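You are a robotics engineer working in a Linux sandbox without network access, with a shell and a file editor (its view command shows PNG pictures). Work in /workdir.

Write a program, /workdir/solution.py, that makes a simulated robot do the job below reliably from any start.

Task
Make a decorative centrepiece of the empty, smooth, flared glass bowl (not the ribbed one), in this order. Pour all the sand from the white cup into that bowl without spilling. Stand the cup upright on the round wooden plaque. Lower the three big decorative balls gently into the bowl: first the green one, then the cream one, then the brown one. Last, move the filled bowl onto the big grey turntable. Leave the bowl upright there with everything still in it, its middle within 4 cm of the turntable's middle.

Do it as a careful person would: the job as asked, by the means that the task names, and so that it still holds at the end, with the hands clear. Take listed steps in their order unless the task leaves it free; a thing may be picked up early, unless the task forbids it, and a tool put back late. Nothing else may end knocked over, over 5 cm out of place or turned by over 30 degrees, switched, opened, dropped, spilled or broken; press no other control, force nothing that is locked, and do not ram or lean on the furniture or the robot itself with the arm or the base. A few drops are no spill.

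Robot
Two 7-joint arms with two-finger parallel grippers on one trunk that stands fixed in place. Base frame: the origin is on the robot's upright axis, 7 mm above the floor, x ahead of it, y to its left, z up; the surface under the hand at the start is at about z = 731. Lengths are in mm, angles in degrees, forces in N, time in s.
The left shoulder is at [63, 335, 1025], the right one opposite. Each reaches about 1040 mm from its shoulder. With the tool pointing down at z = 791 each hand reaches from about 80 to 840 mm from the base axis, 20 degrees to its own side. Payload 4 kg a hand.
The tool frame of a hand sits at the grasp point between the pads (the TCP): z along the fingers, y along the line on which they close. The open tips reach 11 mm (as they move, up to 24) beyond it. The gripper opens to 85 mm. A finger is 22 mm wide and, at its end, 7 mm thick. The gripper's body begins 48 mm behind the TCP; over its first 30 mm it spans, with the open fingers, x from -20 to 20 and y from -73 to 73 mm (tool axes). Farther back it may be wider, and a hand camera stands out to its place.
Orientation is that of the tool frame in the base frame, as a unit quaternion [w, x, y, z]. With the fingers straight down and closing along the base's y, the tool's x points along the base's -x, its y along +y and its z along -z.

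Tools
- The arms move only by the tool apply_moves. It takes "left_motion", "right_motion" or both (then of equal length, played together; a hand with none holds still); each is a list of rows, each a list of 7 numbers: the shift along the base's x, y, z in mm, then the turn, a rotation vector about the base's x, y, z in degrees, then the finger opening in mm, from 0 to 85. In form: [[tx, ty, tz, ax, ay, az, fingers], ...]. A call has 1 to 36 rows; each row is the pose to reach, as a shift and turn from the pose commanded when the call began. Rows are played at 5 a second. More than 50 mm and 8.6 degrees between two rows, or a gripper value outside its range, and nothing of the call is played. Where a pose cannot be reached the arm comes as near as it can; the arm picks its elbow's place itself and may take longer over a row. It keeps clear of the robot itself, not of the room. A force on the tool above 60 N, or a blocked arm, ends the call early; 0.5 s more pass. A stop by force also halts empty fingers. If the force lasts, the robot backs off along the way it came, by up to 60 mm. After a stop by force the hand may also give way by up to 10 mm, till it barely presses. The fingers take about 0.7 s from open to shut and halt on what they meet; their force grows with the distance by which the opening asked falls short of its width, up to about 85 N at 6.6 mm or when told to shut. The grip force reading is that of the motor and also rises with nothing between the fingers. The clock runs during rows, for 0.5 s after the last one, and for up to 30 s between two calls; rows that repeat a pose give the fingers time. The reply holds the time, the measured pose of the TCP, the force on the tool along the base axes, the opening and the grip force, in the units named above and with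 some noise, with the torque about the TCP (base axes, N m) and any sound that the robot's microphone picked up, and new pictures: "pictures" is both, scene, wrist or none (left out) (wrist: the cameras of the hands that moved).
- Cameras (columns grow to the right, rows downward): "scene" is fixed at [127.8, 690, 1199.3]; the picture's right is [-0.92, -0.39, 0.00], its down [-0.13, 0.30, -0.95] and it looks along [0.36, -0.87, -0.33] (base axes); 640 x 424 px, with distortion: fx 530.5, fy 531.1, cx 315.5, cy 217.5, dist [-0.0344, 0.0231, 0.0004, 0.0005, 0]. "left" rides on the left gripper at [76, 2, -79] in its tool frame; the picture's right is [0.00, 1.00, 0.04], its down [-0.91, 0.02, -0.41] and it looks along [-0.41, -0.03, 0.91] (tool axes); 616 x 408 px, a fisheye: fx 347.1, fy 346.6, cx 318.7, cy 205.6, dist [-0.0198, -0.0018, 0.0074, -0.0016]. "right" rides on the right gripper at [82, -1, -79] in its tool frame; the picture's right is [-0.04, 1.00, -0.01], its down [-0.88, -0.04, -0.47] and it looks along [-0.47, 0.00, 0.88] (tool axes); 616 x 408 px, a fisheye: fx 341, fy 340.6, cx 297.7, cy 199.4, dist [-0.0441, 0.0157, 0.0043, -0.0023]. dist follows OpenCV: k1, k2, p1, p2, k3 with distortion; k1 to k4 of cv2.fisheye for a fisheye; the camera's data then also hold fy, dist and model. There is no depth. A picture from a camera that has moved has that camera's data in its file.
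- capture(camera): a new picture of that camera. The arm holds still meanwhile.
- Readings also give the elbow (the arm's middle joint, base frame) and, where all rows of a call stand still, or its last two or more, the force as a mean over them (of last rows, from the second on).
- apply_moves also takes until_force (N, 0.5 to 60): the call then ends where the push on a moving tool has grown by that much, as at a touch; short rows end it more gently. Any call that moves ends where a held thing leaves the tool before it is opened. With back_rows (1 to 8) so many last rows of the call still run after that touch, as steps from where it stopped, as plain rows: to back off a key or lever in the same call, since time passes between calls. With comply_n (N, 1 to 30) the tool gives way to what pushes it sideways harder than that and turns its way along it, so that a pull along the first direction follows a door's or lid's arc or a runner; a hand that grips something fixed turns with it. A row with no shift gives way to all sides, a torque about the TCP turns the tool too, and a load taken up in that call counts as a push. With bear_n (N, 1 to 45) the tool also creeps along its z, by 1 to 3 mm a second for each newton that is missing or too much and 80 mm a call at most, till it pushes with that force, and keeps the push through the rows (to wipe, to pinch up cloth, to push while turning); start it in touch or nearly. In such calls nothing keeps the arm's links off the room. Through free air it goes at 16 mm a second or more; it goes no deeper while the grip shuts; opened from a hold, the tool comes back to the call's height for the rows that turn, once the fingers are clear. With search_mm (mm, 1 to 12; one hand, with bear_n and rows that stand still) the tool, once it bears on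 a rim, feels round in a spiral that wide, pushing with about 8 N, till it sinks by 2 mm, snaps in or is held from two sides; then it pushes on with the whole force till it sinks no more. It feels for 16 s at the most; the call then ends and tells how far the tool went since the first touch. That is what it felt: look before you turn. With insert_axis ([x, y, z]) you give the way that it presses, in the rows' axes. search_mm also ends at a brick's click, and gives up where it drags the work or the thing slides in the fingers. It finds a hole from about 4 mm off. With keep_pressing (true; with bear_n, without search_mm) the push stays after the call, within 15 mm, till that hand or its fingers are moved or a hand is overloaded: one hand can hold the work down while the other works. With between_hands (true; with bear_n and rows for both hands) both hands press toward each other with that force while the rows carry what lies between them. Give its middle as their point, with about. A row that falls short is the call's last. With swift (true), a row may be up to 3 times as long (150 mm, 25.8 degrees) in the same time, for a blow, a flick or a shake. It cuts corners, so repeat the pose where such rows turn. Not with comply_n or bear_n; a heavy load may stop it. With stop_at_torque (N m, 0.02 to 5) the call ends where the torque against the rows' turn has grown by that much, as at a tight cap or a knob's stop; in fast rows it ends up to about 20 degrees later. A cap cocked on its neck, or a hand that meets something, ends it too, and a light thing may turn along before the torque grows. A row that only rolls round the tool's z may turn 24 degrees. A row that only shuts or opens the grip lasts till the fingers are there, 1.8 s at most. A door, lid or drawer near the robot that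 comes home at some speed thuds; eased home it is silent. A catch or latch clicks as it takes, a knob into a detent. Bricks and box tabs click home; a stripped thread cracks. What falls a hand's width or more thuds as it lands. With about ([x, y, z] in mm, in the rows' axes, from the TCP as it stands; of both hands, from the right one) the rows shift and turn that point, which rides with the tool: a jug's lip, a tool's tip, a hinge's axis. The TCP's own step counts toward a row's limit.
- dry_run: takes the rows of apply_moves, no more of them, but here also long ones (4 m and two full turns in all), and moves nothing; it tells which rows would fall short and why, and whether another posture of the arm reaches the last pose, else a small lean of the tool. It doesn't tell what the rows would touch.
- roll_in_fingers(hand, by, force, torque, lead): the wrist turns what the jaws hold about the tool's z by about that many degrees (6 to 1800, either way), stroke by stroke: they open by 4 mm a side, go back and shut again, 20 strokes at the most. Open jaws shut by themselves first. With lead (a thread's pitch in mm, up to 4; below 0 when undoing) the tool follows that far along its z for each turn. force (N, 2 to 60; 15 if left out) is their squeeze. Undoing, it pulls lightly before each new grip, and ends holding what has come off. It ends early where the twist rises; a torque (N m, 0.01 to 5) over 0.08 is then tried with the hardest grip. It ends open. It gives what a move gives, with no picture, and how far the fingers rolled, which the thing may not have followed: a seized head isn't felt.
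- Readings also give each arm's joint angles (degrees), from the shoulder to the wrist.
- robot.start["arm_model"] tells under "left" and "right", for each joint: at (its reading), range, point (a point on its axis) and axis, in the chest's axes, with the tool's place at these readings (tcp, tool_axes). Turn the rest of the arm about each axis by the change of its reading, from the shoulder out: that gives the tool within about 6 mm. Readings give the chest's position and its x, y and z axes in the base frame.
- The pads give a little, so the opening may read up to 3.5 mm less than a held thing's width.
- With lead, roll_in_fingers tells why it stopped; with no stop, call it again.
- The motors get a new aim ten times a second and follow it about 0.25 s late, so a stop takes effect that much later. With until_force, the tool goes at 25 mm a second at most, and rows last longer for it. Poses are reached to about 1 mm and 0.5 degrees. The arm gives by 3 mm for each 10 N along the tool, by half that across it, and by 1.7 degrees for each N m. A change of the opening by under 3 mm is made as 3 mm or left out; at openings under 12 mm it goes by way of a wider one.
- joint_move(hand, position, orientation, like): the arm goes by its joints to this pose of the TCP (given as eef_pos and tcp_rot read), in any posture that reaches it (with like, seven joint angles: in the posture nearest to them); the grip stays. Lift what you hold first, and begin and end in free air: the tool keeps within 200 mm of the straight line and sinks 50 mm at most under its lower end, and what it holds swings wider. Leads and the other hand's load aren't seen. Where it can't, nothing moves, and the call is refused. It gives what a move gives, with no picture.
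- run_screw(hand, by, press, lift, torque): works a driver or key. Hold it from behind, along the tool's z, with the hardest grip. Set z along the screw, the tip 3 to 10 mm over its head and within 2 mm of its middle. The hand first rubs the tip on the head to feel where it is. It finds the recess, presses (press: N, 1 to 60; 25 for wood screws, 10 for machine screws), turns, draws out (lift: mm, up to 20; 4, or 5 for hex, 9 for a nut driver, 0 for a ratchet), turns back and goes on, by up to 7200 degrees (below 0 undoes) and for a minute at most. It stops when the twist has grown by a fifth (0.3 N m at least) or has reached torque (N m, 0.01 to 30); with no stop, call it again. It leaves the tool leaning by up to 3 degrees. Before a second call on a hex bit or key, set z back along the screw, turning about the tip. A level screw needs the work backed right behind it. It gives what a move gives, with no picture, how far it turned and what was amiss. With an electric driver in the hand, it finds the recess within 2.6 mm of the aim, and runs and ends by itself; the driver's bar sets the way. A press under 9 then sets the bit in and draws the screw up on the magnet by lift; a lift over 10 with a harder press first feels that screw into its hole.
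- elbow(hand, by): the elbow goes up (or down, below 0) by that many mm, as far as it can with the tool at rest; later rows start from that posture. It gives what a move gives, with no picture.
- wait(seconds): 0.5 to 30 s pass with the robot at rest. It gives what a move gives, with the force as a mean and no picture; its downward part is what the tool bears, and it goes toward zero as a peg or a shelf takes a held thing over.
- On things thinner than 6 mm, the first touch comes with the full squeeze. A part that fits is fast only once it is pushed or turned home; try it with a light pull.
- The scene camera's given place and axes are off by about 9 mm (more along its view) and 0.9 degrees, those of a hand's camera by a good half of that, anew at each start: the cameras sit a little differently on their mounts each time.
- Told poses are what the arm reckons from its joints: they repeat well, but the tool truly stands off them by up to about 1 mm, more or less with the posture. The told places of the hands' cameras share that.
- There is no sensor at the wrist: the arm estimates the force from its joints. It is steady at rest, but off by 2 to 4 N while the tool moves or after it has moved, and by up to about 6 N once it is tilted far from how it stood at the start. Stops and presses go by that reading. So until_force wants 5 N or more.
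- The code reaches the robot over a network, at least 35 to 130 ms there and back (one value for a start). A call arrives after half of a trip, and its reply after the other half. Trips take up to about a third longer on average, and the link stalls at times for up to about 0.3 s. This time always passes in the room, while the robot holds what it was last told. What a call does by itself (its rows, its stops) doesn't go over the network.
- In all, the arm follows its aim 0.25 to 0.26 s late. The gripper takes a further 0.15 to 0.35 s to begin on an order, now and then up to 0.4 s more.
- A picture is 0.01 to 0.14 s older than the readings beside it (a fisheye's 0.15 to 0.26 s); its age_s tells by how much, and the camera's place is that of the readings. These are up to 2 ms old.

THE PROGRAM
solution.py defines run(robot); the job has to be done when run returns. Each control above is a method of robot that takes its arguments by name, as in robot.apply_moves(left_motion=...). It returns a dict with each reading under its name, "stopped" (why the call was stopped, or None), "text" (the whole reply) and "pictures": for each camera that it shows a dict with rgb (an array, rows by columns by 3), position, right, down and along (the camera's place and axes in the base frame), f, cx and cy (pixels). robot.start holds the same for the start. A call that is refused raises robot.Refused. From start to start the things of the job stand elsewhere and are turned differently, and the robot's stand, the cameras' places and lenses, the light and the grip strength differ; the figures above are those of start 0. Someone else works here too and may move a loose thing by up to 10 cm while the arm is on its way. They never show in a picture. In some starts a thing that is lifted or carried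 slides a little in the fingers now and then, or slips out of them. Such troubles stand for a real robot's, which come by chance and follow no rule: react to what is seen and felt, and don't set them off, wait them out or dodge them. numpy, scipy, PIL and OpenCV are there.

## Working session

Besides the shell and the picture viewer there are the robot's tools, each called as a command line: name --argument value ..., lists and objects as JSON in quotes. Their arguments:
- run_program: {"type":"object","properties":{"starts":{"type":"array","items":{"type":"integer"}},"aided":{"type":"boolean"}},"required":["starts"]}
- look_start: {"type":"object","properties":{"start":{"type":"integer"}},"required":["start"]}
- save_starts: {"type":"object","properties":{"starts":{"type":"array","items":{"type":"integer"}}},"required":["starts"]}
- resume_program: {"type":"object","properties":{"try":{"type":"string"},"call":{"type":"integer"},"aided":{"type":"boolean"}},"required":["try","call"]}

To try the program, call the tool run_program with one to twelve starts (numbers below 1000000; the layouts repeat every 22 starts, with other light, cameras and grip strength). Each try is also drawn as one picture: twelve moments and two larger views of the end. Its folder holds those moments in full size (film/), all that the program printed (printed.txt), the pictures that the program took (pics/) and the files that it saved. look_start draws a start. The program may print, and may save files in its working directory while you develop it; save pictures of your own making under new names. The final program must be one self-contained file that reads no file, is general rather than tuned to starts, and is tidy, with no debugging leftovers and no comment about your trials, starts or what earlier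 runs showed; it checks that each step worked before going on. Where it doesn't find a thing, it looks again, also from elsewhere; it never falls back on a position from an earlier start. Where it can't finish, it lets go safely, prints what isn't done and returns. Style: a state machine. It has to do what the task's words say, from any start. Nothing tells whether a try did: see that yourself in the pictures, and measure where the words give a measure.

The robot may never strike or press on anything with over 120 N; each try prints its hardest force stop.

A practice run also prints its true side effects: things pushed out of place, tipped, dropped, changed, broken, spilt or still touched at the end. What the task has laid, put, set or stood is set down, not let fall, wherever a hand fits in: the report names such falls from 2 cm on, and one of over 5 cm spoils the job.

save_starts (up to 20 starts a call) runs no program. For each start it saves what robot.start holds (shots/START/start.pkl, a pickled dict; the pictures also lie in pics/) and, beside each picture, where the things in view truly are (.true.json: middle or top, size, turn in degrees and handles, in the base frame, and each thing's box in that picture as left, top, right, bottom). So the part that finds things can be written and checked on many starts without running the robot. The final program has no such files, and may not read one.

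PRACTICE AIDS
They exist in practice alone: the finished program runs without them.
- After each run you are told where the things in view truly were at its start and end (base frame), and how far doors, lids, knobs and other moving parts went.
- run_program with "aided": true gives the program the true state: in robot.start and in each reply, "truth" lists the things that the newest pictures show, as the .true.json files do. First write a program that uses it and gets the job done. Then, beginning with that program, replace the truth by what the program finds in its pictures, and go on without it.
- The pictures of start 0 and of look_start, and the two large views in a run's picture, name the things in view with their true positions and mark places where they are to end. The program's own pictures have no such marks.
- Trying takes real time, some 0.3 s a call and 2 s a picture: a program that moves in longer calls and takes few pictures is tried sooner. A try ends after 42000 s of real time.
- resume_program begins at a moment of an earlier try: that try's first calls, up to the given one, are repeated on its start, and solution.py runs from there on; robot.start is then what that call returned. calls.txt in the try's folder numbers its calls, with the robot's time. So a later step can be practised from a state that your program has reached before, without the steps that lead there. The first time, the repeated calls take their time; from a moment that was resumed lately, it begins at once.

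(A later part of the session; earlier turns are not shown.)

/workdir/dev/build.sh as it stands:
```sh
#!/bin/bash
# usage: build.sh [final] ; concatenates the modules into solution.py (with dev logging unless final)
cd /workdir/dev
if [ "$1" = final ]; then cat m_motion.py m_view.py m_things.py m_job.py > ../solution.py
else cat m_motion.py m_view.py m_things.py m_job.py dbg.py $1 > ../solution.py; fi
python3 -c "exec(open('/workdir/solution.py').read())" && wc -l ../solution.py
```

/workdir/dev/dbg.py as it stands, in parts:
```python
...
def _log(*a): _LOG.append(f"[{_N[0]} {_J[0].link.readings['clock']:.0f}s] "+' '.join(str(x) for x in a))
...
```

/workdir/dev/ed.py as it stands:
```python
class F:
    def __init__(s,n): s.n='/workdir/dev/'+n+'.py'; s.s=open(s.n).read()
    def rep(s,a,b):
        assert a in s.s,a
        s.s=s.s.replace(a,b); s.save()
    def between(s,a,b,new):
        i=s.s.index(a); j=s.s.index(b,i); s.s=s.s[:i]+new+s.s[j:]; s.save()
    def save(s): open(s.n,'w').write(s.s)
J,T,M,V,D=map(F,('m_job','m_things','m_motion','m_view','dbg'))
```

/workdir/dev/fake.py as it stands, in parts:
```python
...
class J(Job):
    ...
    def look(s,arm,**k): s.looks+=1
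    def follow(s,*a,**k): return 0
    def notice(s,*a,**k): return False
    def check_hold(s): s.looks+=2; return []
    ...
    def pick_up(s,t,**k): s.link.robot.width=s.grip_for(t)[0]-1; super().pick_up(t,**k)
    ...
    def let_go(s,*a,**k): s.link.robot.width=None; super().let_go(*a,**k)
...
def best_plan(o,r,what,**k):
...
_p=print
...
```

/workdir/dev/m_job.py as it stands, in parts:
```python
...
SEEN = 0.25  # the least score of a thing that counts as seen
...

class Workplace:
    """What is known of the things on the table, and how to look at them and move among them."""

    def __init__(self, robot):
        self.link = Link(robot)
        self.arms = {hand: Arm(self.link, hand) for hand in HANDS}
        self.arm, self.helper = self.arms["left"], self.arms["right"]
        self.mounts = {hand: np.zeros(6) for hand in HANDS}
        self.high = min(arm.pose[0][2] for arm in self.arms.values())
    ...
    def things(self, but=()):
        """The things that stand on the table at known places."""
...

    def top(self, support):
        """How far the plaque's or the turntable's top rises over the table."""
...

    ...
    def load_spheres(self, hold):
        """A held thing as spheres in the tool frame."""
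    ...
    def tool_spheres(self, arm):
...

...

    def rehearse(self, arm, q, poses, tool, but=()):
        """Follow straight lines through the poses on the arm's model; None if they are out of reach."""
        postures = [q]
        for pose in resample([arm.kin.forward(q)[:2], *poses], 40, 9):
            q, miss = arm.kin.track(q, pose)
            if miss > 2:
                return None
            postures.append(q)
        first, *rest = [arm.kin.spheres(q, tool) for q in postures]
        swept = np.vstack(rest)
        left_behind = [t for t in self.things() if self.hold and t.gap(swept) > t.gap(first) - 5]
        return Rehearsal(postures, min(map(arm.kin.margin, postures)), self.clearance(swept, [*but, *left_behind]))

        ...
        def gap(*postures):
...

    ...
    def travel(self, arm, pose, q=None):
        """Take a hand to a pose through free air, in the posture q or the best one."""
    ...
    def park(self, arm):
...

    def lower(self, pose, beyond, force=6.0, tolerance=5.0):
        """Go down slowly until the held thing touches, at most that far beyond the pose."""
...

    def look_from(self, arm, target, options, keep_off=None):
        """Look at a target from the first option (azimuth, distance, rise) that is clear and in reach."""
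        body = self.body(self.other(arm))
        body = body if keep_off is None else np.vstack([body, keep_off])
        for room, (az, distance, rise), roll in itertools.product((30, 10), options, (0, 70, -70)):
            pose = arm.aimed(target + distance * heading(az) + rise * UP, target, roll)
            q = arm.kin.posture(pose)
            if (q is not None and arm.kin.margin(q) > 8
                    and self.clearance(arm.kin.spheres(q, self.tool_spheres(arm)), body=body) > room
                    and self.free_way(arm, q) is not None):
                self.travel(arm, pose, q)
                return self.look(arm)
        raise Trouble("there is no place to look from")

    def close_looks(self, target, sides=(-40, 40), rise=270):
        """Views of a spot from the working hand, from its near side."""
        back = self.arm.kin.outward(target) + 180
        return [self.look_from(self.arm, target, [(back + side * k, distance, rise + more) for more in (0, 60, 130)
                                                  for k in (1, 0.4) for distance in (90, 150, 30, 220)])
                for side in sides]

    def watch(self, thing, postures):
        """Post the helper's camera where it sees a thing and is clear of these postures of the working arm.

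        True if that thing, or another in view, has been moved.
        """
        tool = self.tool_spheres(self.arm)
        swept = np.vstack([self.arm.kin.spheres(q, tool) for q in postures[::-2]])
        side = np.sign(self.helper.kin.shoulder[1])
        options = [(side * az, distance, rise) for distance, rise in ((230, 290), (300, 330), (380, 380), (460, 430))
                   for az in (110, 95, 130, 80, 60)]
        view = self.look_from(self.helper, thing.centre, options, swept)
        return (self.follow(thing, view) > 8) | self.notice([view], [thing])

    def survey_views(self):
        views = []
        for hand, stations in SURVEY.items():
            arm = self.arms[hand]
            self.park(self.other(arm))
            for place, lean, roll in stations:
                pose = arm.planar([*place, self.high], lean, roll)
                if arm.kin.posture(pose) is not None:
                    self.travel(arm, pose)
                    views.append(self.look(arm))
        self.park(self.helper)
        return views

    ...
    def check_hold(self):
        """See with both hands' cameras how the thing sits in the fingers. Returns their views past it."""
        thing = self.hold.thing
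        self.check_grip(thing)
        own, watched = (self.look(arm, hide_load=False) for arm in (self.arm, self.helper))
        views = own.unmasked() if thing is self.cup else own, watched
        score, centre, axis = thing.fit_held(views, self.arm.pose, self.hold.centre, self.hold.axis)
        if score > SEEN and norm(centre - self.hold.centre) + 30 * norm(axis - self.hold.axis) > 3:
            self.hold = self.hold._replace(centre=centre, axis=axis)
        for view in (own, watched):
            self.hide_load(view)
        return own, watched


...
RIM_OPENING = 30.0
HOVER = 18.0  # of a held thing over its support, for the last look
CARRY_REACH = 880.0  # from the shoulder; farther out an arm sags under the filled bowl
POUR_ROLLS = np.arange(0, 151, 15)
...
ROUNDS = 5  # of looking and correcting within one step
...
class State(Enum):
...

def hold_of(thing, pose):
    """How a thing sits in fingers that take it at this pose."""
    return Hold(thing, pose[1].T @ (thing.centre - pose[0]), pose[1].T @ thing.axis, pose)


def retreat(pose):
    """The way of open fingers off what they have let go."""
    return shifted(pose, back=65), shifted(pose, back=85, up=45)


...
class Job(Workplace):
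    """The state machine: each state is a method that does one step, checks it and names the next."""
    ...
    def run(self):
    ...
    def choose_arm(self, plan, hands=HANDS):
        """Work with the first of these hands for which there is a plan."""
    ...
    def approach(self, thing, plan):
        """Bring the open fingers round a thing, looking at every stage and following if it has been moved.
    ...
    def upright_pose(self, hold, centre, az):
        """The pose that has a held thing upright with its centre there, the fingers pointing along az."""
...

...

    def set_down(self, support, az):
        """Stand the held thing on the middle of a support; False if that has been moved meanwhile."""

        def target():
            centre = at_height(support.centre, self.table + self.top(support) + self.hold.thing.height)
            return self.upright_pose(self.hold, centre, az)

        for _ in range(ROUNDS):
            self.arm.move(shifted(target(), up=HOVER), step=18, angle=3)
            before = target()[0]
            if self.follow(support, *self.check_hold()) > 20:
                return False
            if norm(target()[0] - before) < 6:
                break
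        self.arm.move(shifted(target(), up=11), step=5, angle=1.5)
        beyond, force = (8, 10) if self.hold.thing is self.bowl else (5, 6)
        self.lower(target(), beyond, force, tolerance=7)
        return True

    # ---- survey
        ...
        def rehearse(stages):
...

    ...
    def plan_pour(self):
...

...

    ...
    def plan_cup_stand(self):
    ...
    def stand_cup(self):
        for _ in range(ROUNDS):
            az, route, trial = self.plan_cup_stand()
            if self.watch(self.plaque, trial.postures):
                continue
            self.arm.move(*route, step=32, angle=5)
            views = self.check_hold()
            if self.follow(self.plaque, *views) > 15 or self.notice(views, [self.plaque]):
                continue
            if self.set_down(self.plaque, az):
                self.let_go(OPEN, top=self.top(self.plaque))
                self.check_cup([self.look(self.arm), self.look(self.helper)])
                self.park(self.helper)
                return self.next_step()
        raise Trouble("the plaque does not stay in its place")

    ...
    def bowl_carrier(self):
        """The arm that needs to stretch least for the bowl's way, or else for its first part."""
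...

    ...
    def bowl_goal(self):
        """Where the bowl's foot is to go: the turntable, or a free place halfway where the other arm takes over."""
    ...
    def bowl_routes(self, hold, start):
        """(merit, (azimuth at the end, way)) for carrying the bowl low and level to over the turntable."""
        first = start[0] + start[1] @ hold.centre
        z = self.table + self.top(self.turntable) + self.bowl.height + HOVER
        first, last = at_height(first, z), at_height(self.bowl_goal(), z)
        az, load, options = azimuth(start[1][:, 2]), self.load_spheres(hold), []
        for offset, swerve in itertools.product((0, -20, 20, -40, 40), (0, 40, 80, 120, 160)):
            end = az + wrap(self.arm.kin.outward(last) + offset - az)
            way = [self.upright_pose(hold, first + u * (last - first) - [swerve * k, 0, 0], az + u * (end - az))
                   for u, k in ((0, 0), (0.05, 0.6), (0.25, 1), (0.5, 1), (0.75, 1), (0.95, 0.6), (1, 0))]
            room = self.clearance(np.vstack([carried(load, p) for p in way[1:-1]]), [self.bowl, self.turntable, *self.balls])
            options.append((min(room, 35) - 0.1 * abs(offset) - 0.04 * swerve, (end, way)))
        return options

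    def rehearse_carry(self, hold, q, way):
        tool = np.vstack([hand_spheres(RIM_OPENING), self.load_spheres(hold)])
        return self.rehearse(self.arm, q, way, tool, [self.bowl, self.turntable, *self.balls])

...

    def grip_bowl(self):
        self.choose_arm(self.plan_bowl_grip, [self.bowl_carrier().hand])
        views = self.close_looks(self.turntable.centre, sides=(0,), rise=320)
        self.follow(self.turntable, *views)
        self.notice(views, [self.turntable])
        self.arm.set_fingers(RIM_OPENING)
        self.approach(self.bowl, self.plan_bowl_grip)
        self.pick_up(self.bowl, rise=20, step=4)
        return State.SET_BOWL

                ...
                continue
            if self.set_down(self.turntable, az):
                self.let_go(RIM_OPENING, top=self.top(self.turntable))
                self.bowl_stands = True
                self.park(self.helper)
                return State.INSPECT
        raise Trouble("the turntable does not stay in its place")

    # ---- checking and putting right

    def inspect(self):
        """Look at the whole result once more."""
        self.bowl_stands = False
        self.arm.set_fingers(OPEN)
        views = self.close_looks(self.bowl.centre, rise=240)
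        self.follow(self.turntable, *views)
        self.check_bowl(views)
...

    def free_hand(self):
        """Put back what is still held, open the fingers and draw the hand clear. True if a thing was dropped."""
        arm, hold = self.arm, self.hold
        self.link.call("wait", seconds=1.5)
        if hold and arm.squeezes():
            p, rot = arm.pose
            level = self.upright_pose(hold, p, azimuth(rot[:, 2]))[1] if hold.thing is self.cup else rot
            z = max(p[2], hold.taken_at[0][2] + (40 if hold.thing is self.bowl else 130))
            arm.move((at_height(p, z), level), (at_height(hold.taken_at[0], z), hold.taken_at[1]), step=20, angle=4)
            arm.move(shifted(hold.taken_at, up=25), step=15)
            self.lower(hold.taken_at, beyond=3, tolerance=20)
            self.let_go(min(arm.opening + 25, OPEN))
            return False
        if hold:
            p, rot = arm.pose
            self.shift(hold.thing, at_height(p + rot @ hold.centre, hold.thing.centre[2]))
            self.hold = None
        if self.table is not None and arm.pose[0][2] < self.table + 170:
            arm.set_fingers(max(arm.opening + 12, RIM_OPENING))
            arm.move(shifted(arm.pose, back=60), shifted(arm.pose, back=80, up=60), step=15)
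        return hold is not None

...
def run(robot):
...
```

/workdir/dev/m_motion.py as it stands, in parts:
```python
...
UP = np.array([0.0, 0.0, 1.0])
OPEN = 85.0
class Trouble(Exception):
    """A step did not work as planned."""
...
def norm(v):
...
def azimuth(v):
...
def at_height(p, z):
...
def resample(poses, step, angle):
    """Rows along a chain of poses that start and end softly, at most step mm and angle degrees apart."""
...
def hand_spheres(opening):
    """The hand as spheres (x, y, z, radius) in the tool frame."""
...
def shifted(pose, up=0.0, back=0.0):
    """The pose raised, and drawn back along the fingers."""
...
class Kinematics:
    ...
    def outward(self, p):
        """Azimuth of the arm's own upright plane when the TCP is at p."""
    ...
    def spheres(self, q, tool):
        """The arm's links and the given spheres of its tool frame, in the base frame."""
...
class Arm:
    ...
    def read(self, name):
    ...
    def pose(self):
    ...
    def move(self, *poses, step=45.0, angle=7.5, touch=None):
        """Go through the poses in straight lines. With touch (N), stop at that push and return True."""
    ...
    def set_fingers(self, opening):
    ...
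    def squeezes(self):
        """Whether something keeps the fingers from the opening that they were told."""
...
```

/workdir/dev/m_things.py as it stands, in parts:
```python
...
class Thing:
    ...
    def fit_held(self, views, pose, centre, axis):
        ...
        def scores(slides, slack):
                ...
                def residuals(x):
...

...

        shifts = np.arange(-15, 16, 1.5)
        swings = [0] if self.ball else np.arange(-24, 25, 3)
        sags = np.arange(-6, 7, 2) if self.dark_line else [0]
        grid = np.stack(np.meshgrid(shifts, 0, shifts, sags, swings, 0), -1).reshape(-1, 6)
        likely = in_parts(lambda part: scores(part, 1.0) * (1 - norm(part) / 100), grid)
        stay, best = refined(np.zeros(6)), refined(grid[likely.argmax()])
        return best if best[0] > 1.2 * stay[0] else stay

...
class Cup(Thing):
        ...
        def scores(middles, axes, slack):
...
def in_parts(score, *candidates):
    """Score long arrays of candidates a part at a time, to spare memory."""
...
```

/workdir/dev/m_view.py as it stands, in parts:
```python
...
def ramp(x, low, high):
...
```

View /workdir/v/a.png

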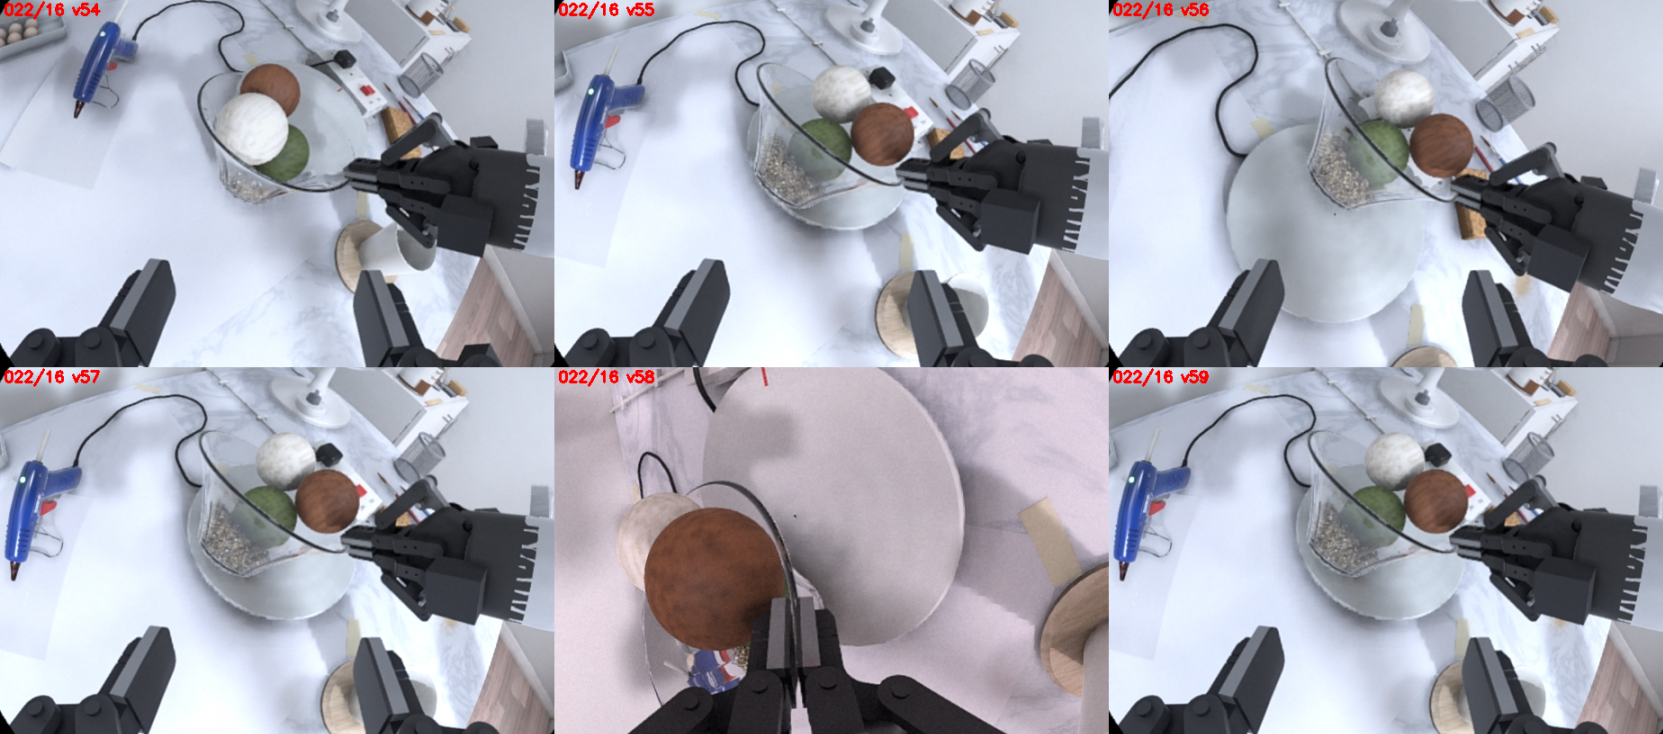

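```bash
cd /workdir/dev && python3 - <<'E'
from ed import *
T.rep("""        shifts = np.arange(-15, 16, 1.5)
        swings = [0] if self.ball else np.arange(-24, 25, 3)
        sags = np.arange(-6, 7, 2) if self.dark_line else [0]
        grid = np.stack(np.meshgrid(shifts, 0, shifts, sags, swings, 0), -1).reshape(-1, 6)
        likely = in_parts(lambda part: scores(part, 1.0) * (1 - norm(part) / 100), grid)
""","""        across, outward = np.arange(-15, 16, 1.5), np.arange(-12, 25, 1.5)
        swings = [0] if self.ball else np.arange(-33, 34, 3)
        sags = np.arange(-6, 7, 2) if self.dark_line else [0]
        grid = np.stack(np.meshgrid(across, 0, outward, sags, swings, 0), -1).reshape(-1, 6)
        likely = in_parts(lambda part: scores(part, 1.0) * (1 - 0.25 * ramp(norm(part), 0, 25)), grid)
""")
J.rep("HOVER = 18.0  # of a held thing over its support, for the last look\n","""CUP_HOVER = 18.0  # of the cup over the plaque, for the last look
BOWL_HOVER = 34.0  # of the carried bowl over the turntable
""")
J.rep("def set_down(self, support, az):","def set_down(self, support, az, hover):")
J.rep("shifted(target(), up=HOVER)","shifted(target(), up=hover)")
J.rep("self.set_down(self.plaque, az)","self.set_down(self.plaque, az, CUP_HOVER)")
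J.rep("self.bowl.height + HOVER","self.bowl.height + BOWL_HOVER")
J.rep("""        self.arm.move(shifted(target(), up=11), step=5, angle=1.5)
        beyond, force = (8, 10) if self.hold.thing is self.bowl else (5, 6)
        self.lower(target(), beyond, force, tolerance=7)
        return True
""","""        self.land(target())
        return True
""")
J.rep("""    def set_down(""","""    def land(self, pose):
        \"\"\"Ease the held thing onto what bears it at about that pose.\"\"\"
        self.arm.move(shifted(pose, up=11), step=6, angle=1.5)
        beyond, force = (8, 10) if self.hold.thing is self.bowl else (5, 6)
        self.lower(pose, beyond, force, tolerance=7)

    def set_down(""")
J.between("    def grip_bowl(self):","    # ---- checking and putting right",'''    def plan_carry(self, hold):
        return best_plan(self.bowl_routes(hold, self.arm.pose),
                         lambda plan: self.rehearse_carry(hold, self.arm.joints, plan[1]), "carry the bowl")

    def grip_bowl(self):
        self.choose_arm(self.plan_bowl_grip, [self.bowl_carrier().hand])
        views = self.close_looks(self.turntable.centre, sides=(0,), rise=320)
        self.follow(self.turntable, *views)
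        self.notice(views, [self.turntable])
        self.arm.set_fingers(RIM_OPENING)
        self.approach(self.bowl, self.plan_bowl_grip)
        firm = hold_of(self.bowl, self.arm.pose)
        self.post_helper(self.bowl.centre, self.plan_carry(firm)[1].postures)
        self.pick_up(self.bowl, rise=25, step=4)
        self.check_hold()
        if slide_between(firm, self.hold) > 11:
            raise Trouble("the bowl has slid toward the finger tips")
        return State.SET_BOWL

    def set_bowl(self):
        for _ in range(ROUNDS):
            (az, way), _ = self.plan_carry(self.hold)
            self.arm.move(way[0], step=8, angle=2)
            self.arm.move(*way[1:], step=16, angle=3)
            if self.bowl_goal()[2] == self.table:
                self.check_hold()
                self.land(self.upright_pose(self.hold, self.bowl_goal() + self.bowl.height * UP, az))
                self.let_go(RIM_OPENING, top=0)
                return State.GRIP_BOWL
            leaving = self.rehearse_carry(self.hold, self.arm.joints, retreat(way[-1]))
            moved = self.watch(self.turntable, leaving.postures if leaving else [self.arm.joints])
            if not moved and self.set_down(self.turntable, az, BOWL_HOVER):
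                self.let_go(RIM_OPENING, top=self.top(self.turntable))
                self.bowl_stands = True
                self.park(self.helper)
                return State.INSPECT
            self.park(self.helper)
        raise Trouble("the turntable does not stay in its place")

''')
J.between("    def watch(self, thing, postures):","    def survey_views(",'''    def post_helper(self, target, postures):
        """Have the helper's camera look at a target, clear of these postures of the working arm."""
        tool = self.tool_spheres(self.arm)
        swept = np.vstack([self.arm.kin.spheres(q, tool) for q in postures[::-2]])
        side = np.sign(self.helper.kin.shoulder[1])
        options = [(side * az, distance, rise) for distance, rise in ((230, 290), (300, 330), (380, 380), (460, 430))
                   for az in (110, 95, 130, 80, 60)]
        self.aim(self.helper, target, options, swept)

    def watch(self, thing, postures):
        """Post the helper to look at a thing; True if that, or another in view, has been moved."""
        self.post_helper(thing.centre, postures)
        view = self.look(self.helper)
        return (self.follow(thing, view) > 8) | self.notice([view], [thing])

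''')
J.rep('''    def look_from(self, arm, target, options, keep_off=None):
        """Look at a target from the first option (azimuth, distance, rise) that is clear and in reach."""''','''    def aim(self, arm, target, options, keep_off=None):
        """Point a camera at a target from the first option (azimuth, distance, rise) that is clear and in reach."""''')
J.rep("""                self.travel(arm, pose, q)
                return self.look(arm)
""","""                self.travel(arm, pose, q)
                return
""")
J.between("        back = self.arm.kin.outward(target) + 180","    def post_helper",'''        back, views = self.arm.kin.outward(target) + 180, []
        for side in sides:
            self.aim(self.arm, target, [(back + side * k, distance, rise + more) for more in (0, 60, 130)
                                        for k in (1, 0.4) for distance in (90, 150, 30, 220)])
            views.append(self.look(self.arm))
        return views

''')
J.rep("""        if score > SEEN and norm(centre - self.hold.centre) + 30 * norm(axis - self.hold.axis) > 3:
            self.hold = self.hold._replace(centre=centre, axis=axis)
""","""        seen = self.hold._replace(centre=centre, axis=axis)
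        if score > SEEN and slide_between(self.hold, seen) > 3:
            self.hold = seen
""")
i=J.s.index("def hold_of("); j=J.s.index("def retreat("); blk=J.s[i:j]; J.s=J.s[:i]+J.s[j:]
J.rep("class Workplace:",blk+'''def slide_between(first, second):
    """By about how many mm two holds differ."""
    return norm(first.centre - second.centre) + 30 * norm(first.axis - second.axis)


class Workplace:''')
J.between("        if hold and arm.squeezes():\n            p, rot = arm.pose","        if hold:\n            p, rot",'''        if hold and arm.squeezes():
            self.put_back()
            return False
''')
J.rep('''    def free_hand(self):''','''    def put_back(self):
        """Stand the held thing where it was taken from."""
        arm, hold, thing = self.arm, self.hold, self.hold.thing
        p, now = arm.pose
        rot = Rotation.align_vectors([thing.axis], [hold.taken_at[1] @ hold.axis])[0].as_matrix() @ hold.taken_at[1]
        home = thing.centre - rot @ hold.centre, rot
        level = self.upright_pose(hold, p, azimuth(now[:, 2]))[1] if thing is self.cup else now
        lift = 25 if norm((p - home[0])[:2]) < 30 else 60 if thing is self.bowl else 130
        z = max(p[2], home[0][2] + lift)
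        arm.move((at_height(p, z), level), (at_height(home[0], z), rot), step=18, angle=4)
        self.land(home)
        self.let_go(min(arm.opening + 25, OPEN))

    def free_hand(self):''')
E
./build.sh && timeout 570 python3 fake.py 0 'range(22)' 0 q
```

```text
1952 ../solution.py
20 gc:14/54 p:14/24 sco:24/27 ggb:55/33 lgb:43/29 gcb:39/53 lcb:39/26 gbb:35/53 lbb:34/37 Wflar446 gb:5/61 GRIP_BOWL: there is no clear way to carry the bowl | mm 14 calls 83 looks 57 3s
```

```bash
cd /workdir/dev && cat > t10.py <<'E'
src=open('/workdir/dev/fake.py').read().split("if __name__")[0]; exec(src)
class K(J):
    def plan_carry(s,hold):
        _p(s.arm.hand,s.arm.joints,s.bowl.centre,s.turntable.centre,[t.centre for t in s.clutter],s.cup.centre)
        for m,(az,way) in sorted(s.bowl_routes(hold,s.arm.pose),key=lambda o:-o[0])[:12]:
            r=s.rehearse_carry(hold,s.arm.joints,way)
            tool = np.vstack([hand_spheres(RIM_OPENING), s.load_spheres(hold)])
            _p(round(m),round(az),way[3][0],r and (round(r.margin),round(r.clearance),r.postures[-1].round(),min((round(t.gap(np.vstack([s.arm.kin.spheres(q,tool) for q in r.postures]))),t.name) for t in s.things([s.bowl,s.turntable,*s.balls]))))
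        return super().plan_carry(hold)
K(20,0,20).run()
E
python3 t10.py
```

```text
right [ 26.7  44.8  -9.  106.3 -57.5 -18.2 -42.6] [700.  -7. 822.] [ 681. -269.  754.] [array([ 770., -100.,  953.]), array([694., 199., 816.])] [ 366. -404.  826.]
30 6 [ 492.3 -153.5  873.5] (5, -7, array([ -4.,  30., -13., 124., -25., -14., -63.]), (-7, 'spray can'))
29 6 [ 452.3 -153.5  873.5] None
28 -14 [ 490.8 -139.7  873.5] (10, -7, array([ 24.,  31.,   6., 119., -79., -19., -41.]), (-7, 'spray can'))
28 26 [ 496.2 -166.8  873.5] (5, -7, array([-36.,  38., -38., 118.,   8.,  -3., -61.]), (-7, 'spray can'))
27 -14 [ 450.8 -139.7  873.5] (5, -7, array([ 24.,  31.,   6., 119., -78., -19., -41.]), (-7, 'spray can'))
27 26 [ 456.2 -166.8  873.5] None
26 -34 [ 491.7 -125.8  873.5] (19, -7, array([  30.,   37.,    2.,  105., -115.,  -37.,  -27.]), (-7, 'spray can'))
26 46 [ 502.3 -179.3  873.5] (10, -7, array([-52.,  52., -57., 103.,  20.,  20., -45.]), (-7, 'spray can'))
25 -34 [ 451.7 -125.8  873.5] (14, -7, array([  29.,   37.,   -0.,  105., -114.,  -38.,  -28.]), (-7, 'spray can'))
25 46 [ 462.3 -179.3  873.5] (3, -7, array([-54.,  55., -61., 103.,  32.,  22., -55.]), (-7, 'spray can'))
16 6 [ 532.3 -153.5  873.5] (11, -7, array([ -6.,  30., -15., 124., -29., -15., -58.]), (-7, 'spray can'))
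14 26 [ 536.2 -166.8  873.5] (12, -7, array([-36.,  38., -38., 118.,  -1.,  -3., -52.]), (-7, 'spray can'))
```

```bash
cd /workdir/dev && python3 - <<'E'
from ed import *
J.rep('''    def rehearse(self, arm, q, poses, tool, but=()):
        """Follow straight lines through the poses on the arm's model; None if they are out of reach."""
''','''    def rehearse(self, arm, q, poses, tool, but=(), laden=False):
        """Follow straight lines through the poses on the arm's model; None if they are out of reach.

        A load may start close to other things, as long as it gets no closer.
        """
''')
J.rep("if self.hold and t.gap(swept) > t.gap(first) - 5]","if (laden or self.hold) and t.gap(swept) > t.gap(first) - 5]")
J.rep("way, tool, [self.bowl, self.turntable, *self.balls])","way, tool, [self.bowl, self.turntable, *self.balls], laden=True)")
E
cat > drop.py <<'E'

_rng=np.random.default_rng()
_sc=Job.stand_cup
_DROP=[0]
def _stand(self):
    if not _DROP[0]:
        _DROP[0]=1; u=_rng.uniform()
        if u<0.6:
            poses,_=self.plan_pour(); k=_rng.integers(0,8); self.arm.move(*poses[:k+1]); _log('DROP roll',15*k)
        else:
            az,route,trial=self.plan_cup_stand(); self.watch(self.plaque,trial.postures); path=resample([self.arm.pose,*route],30,5); k=_rng.integers(2,len(path)); self.arm.move(*path[:k]); _log('DROP way',k,len(path))
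        self.arm.set_fingers(OPEN); raise Trouble('dropped by hook')
    r=_sc(self); return State.DONE if self.cup_stands else r
Job.stand_cup=_stand
E
./build.sh drop.py && timeout 570 python3 fake.py 0 'range(22)' 0 q
```

```text
1969 ../solution.py
```

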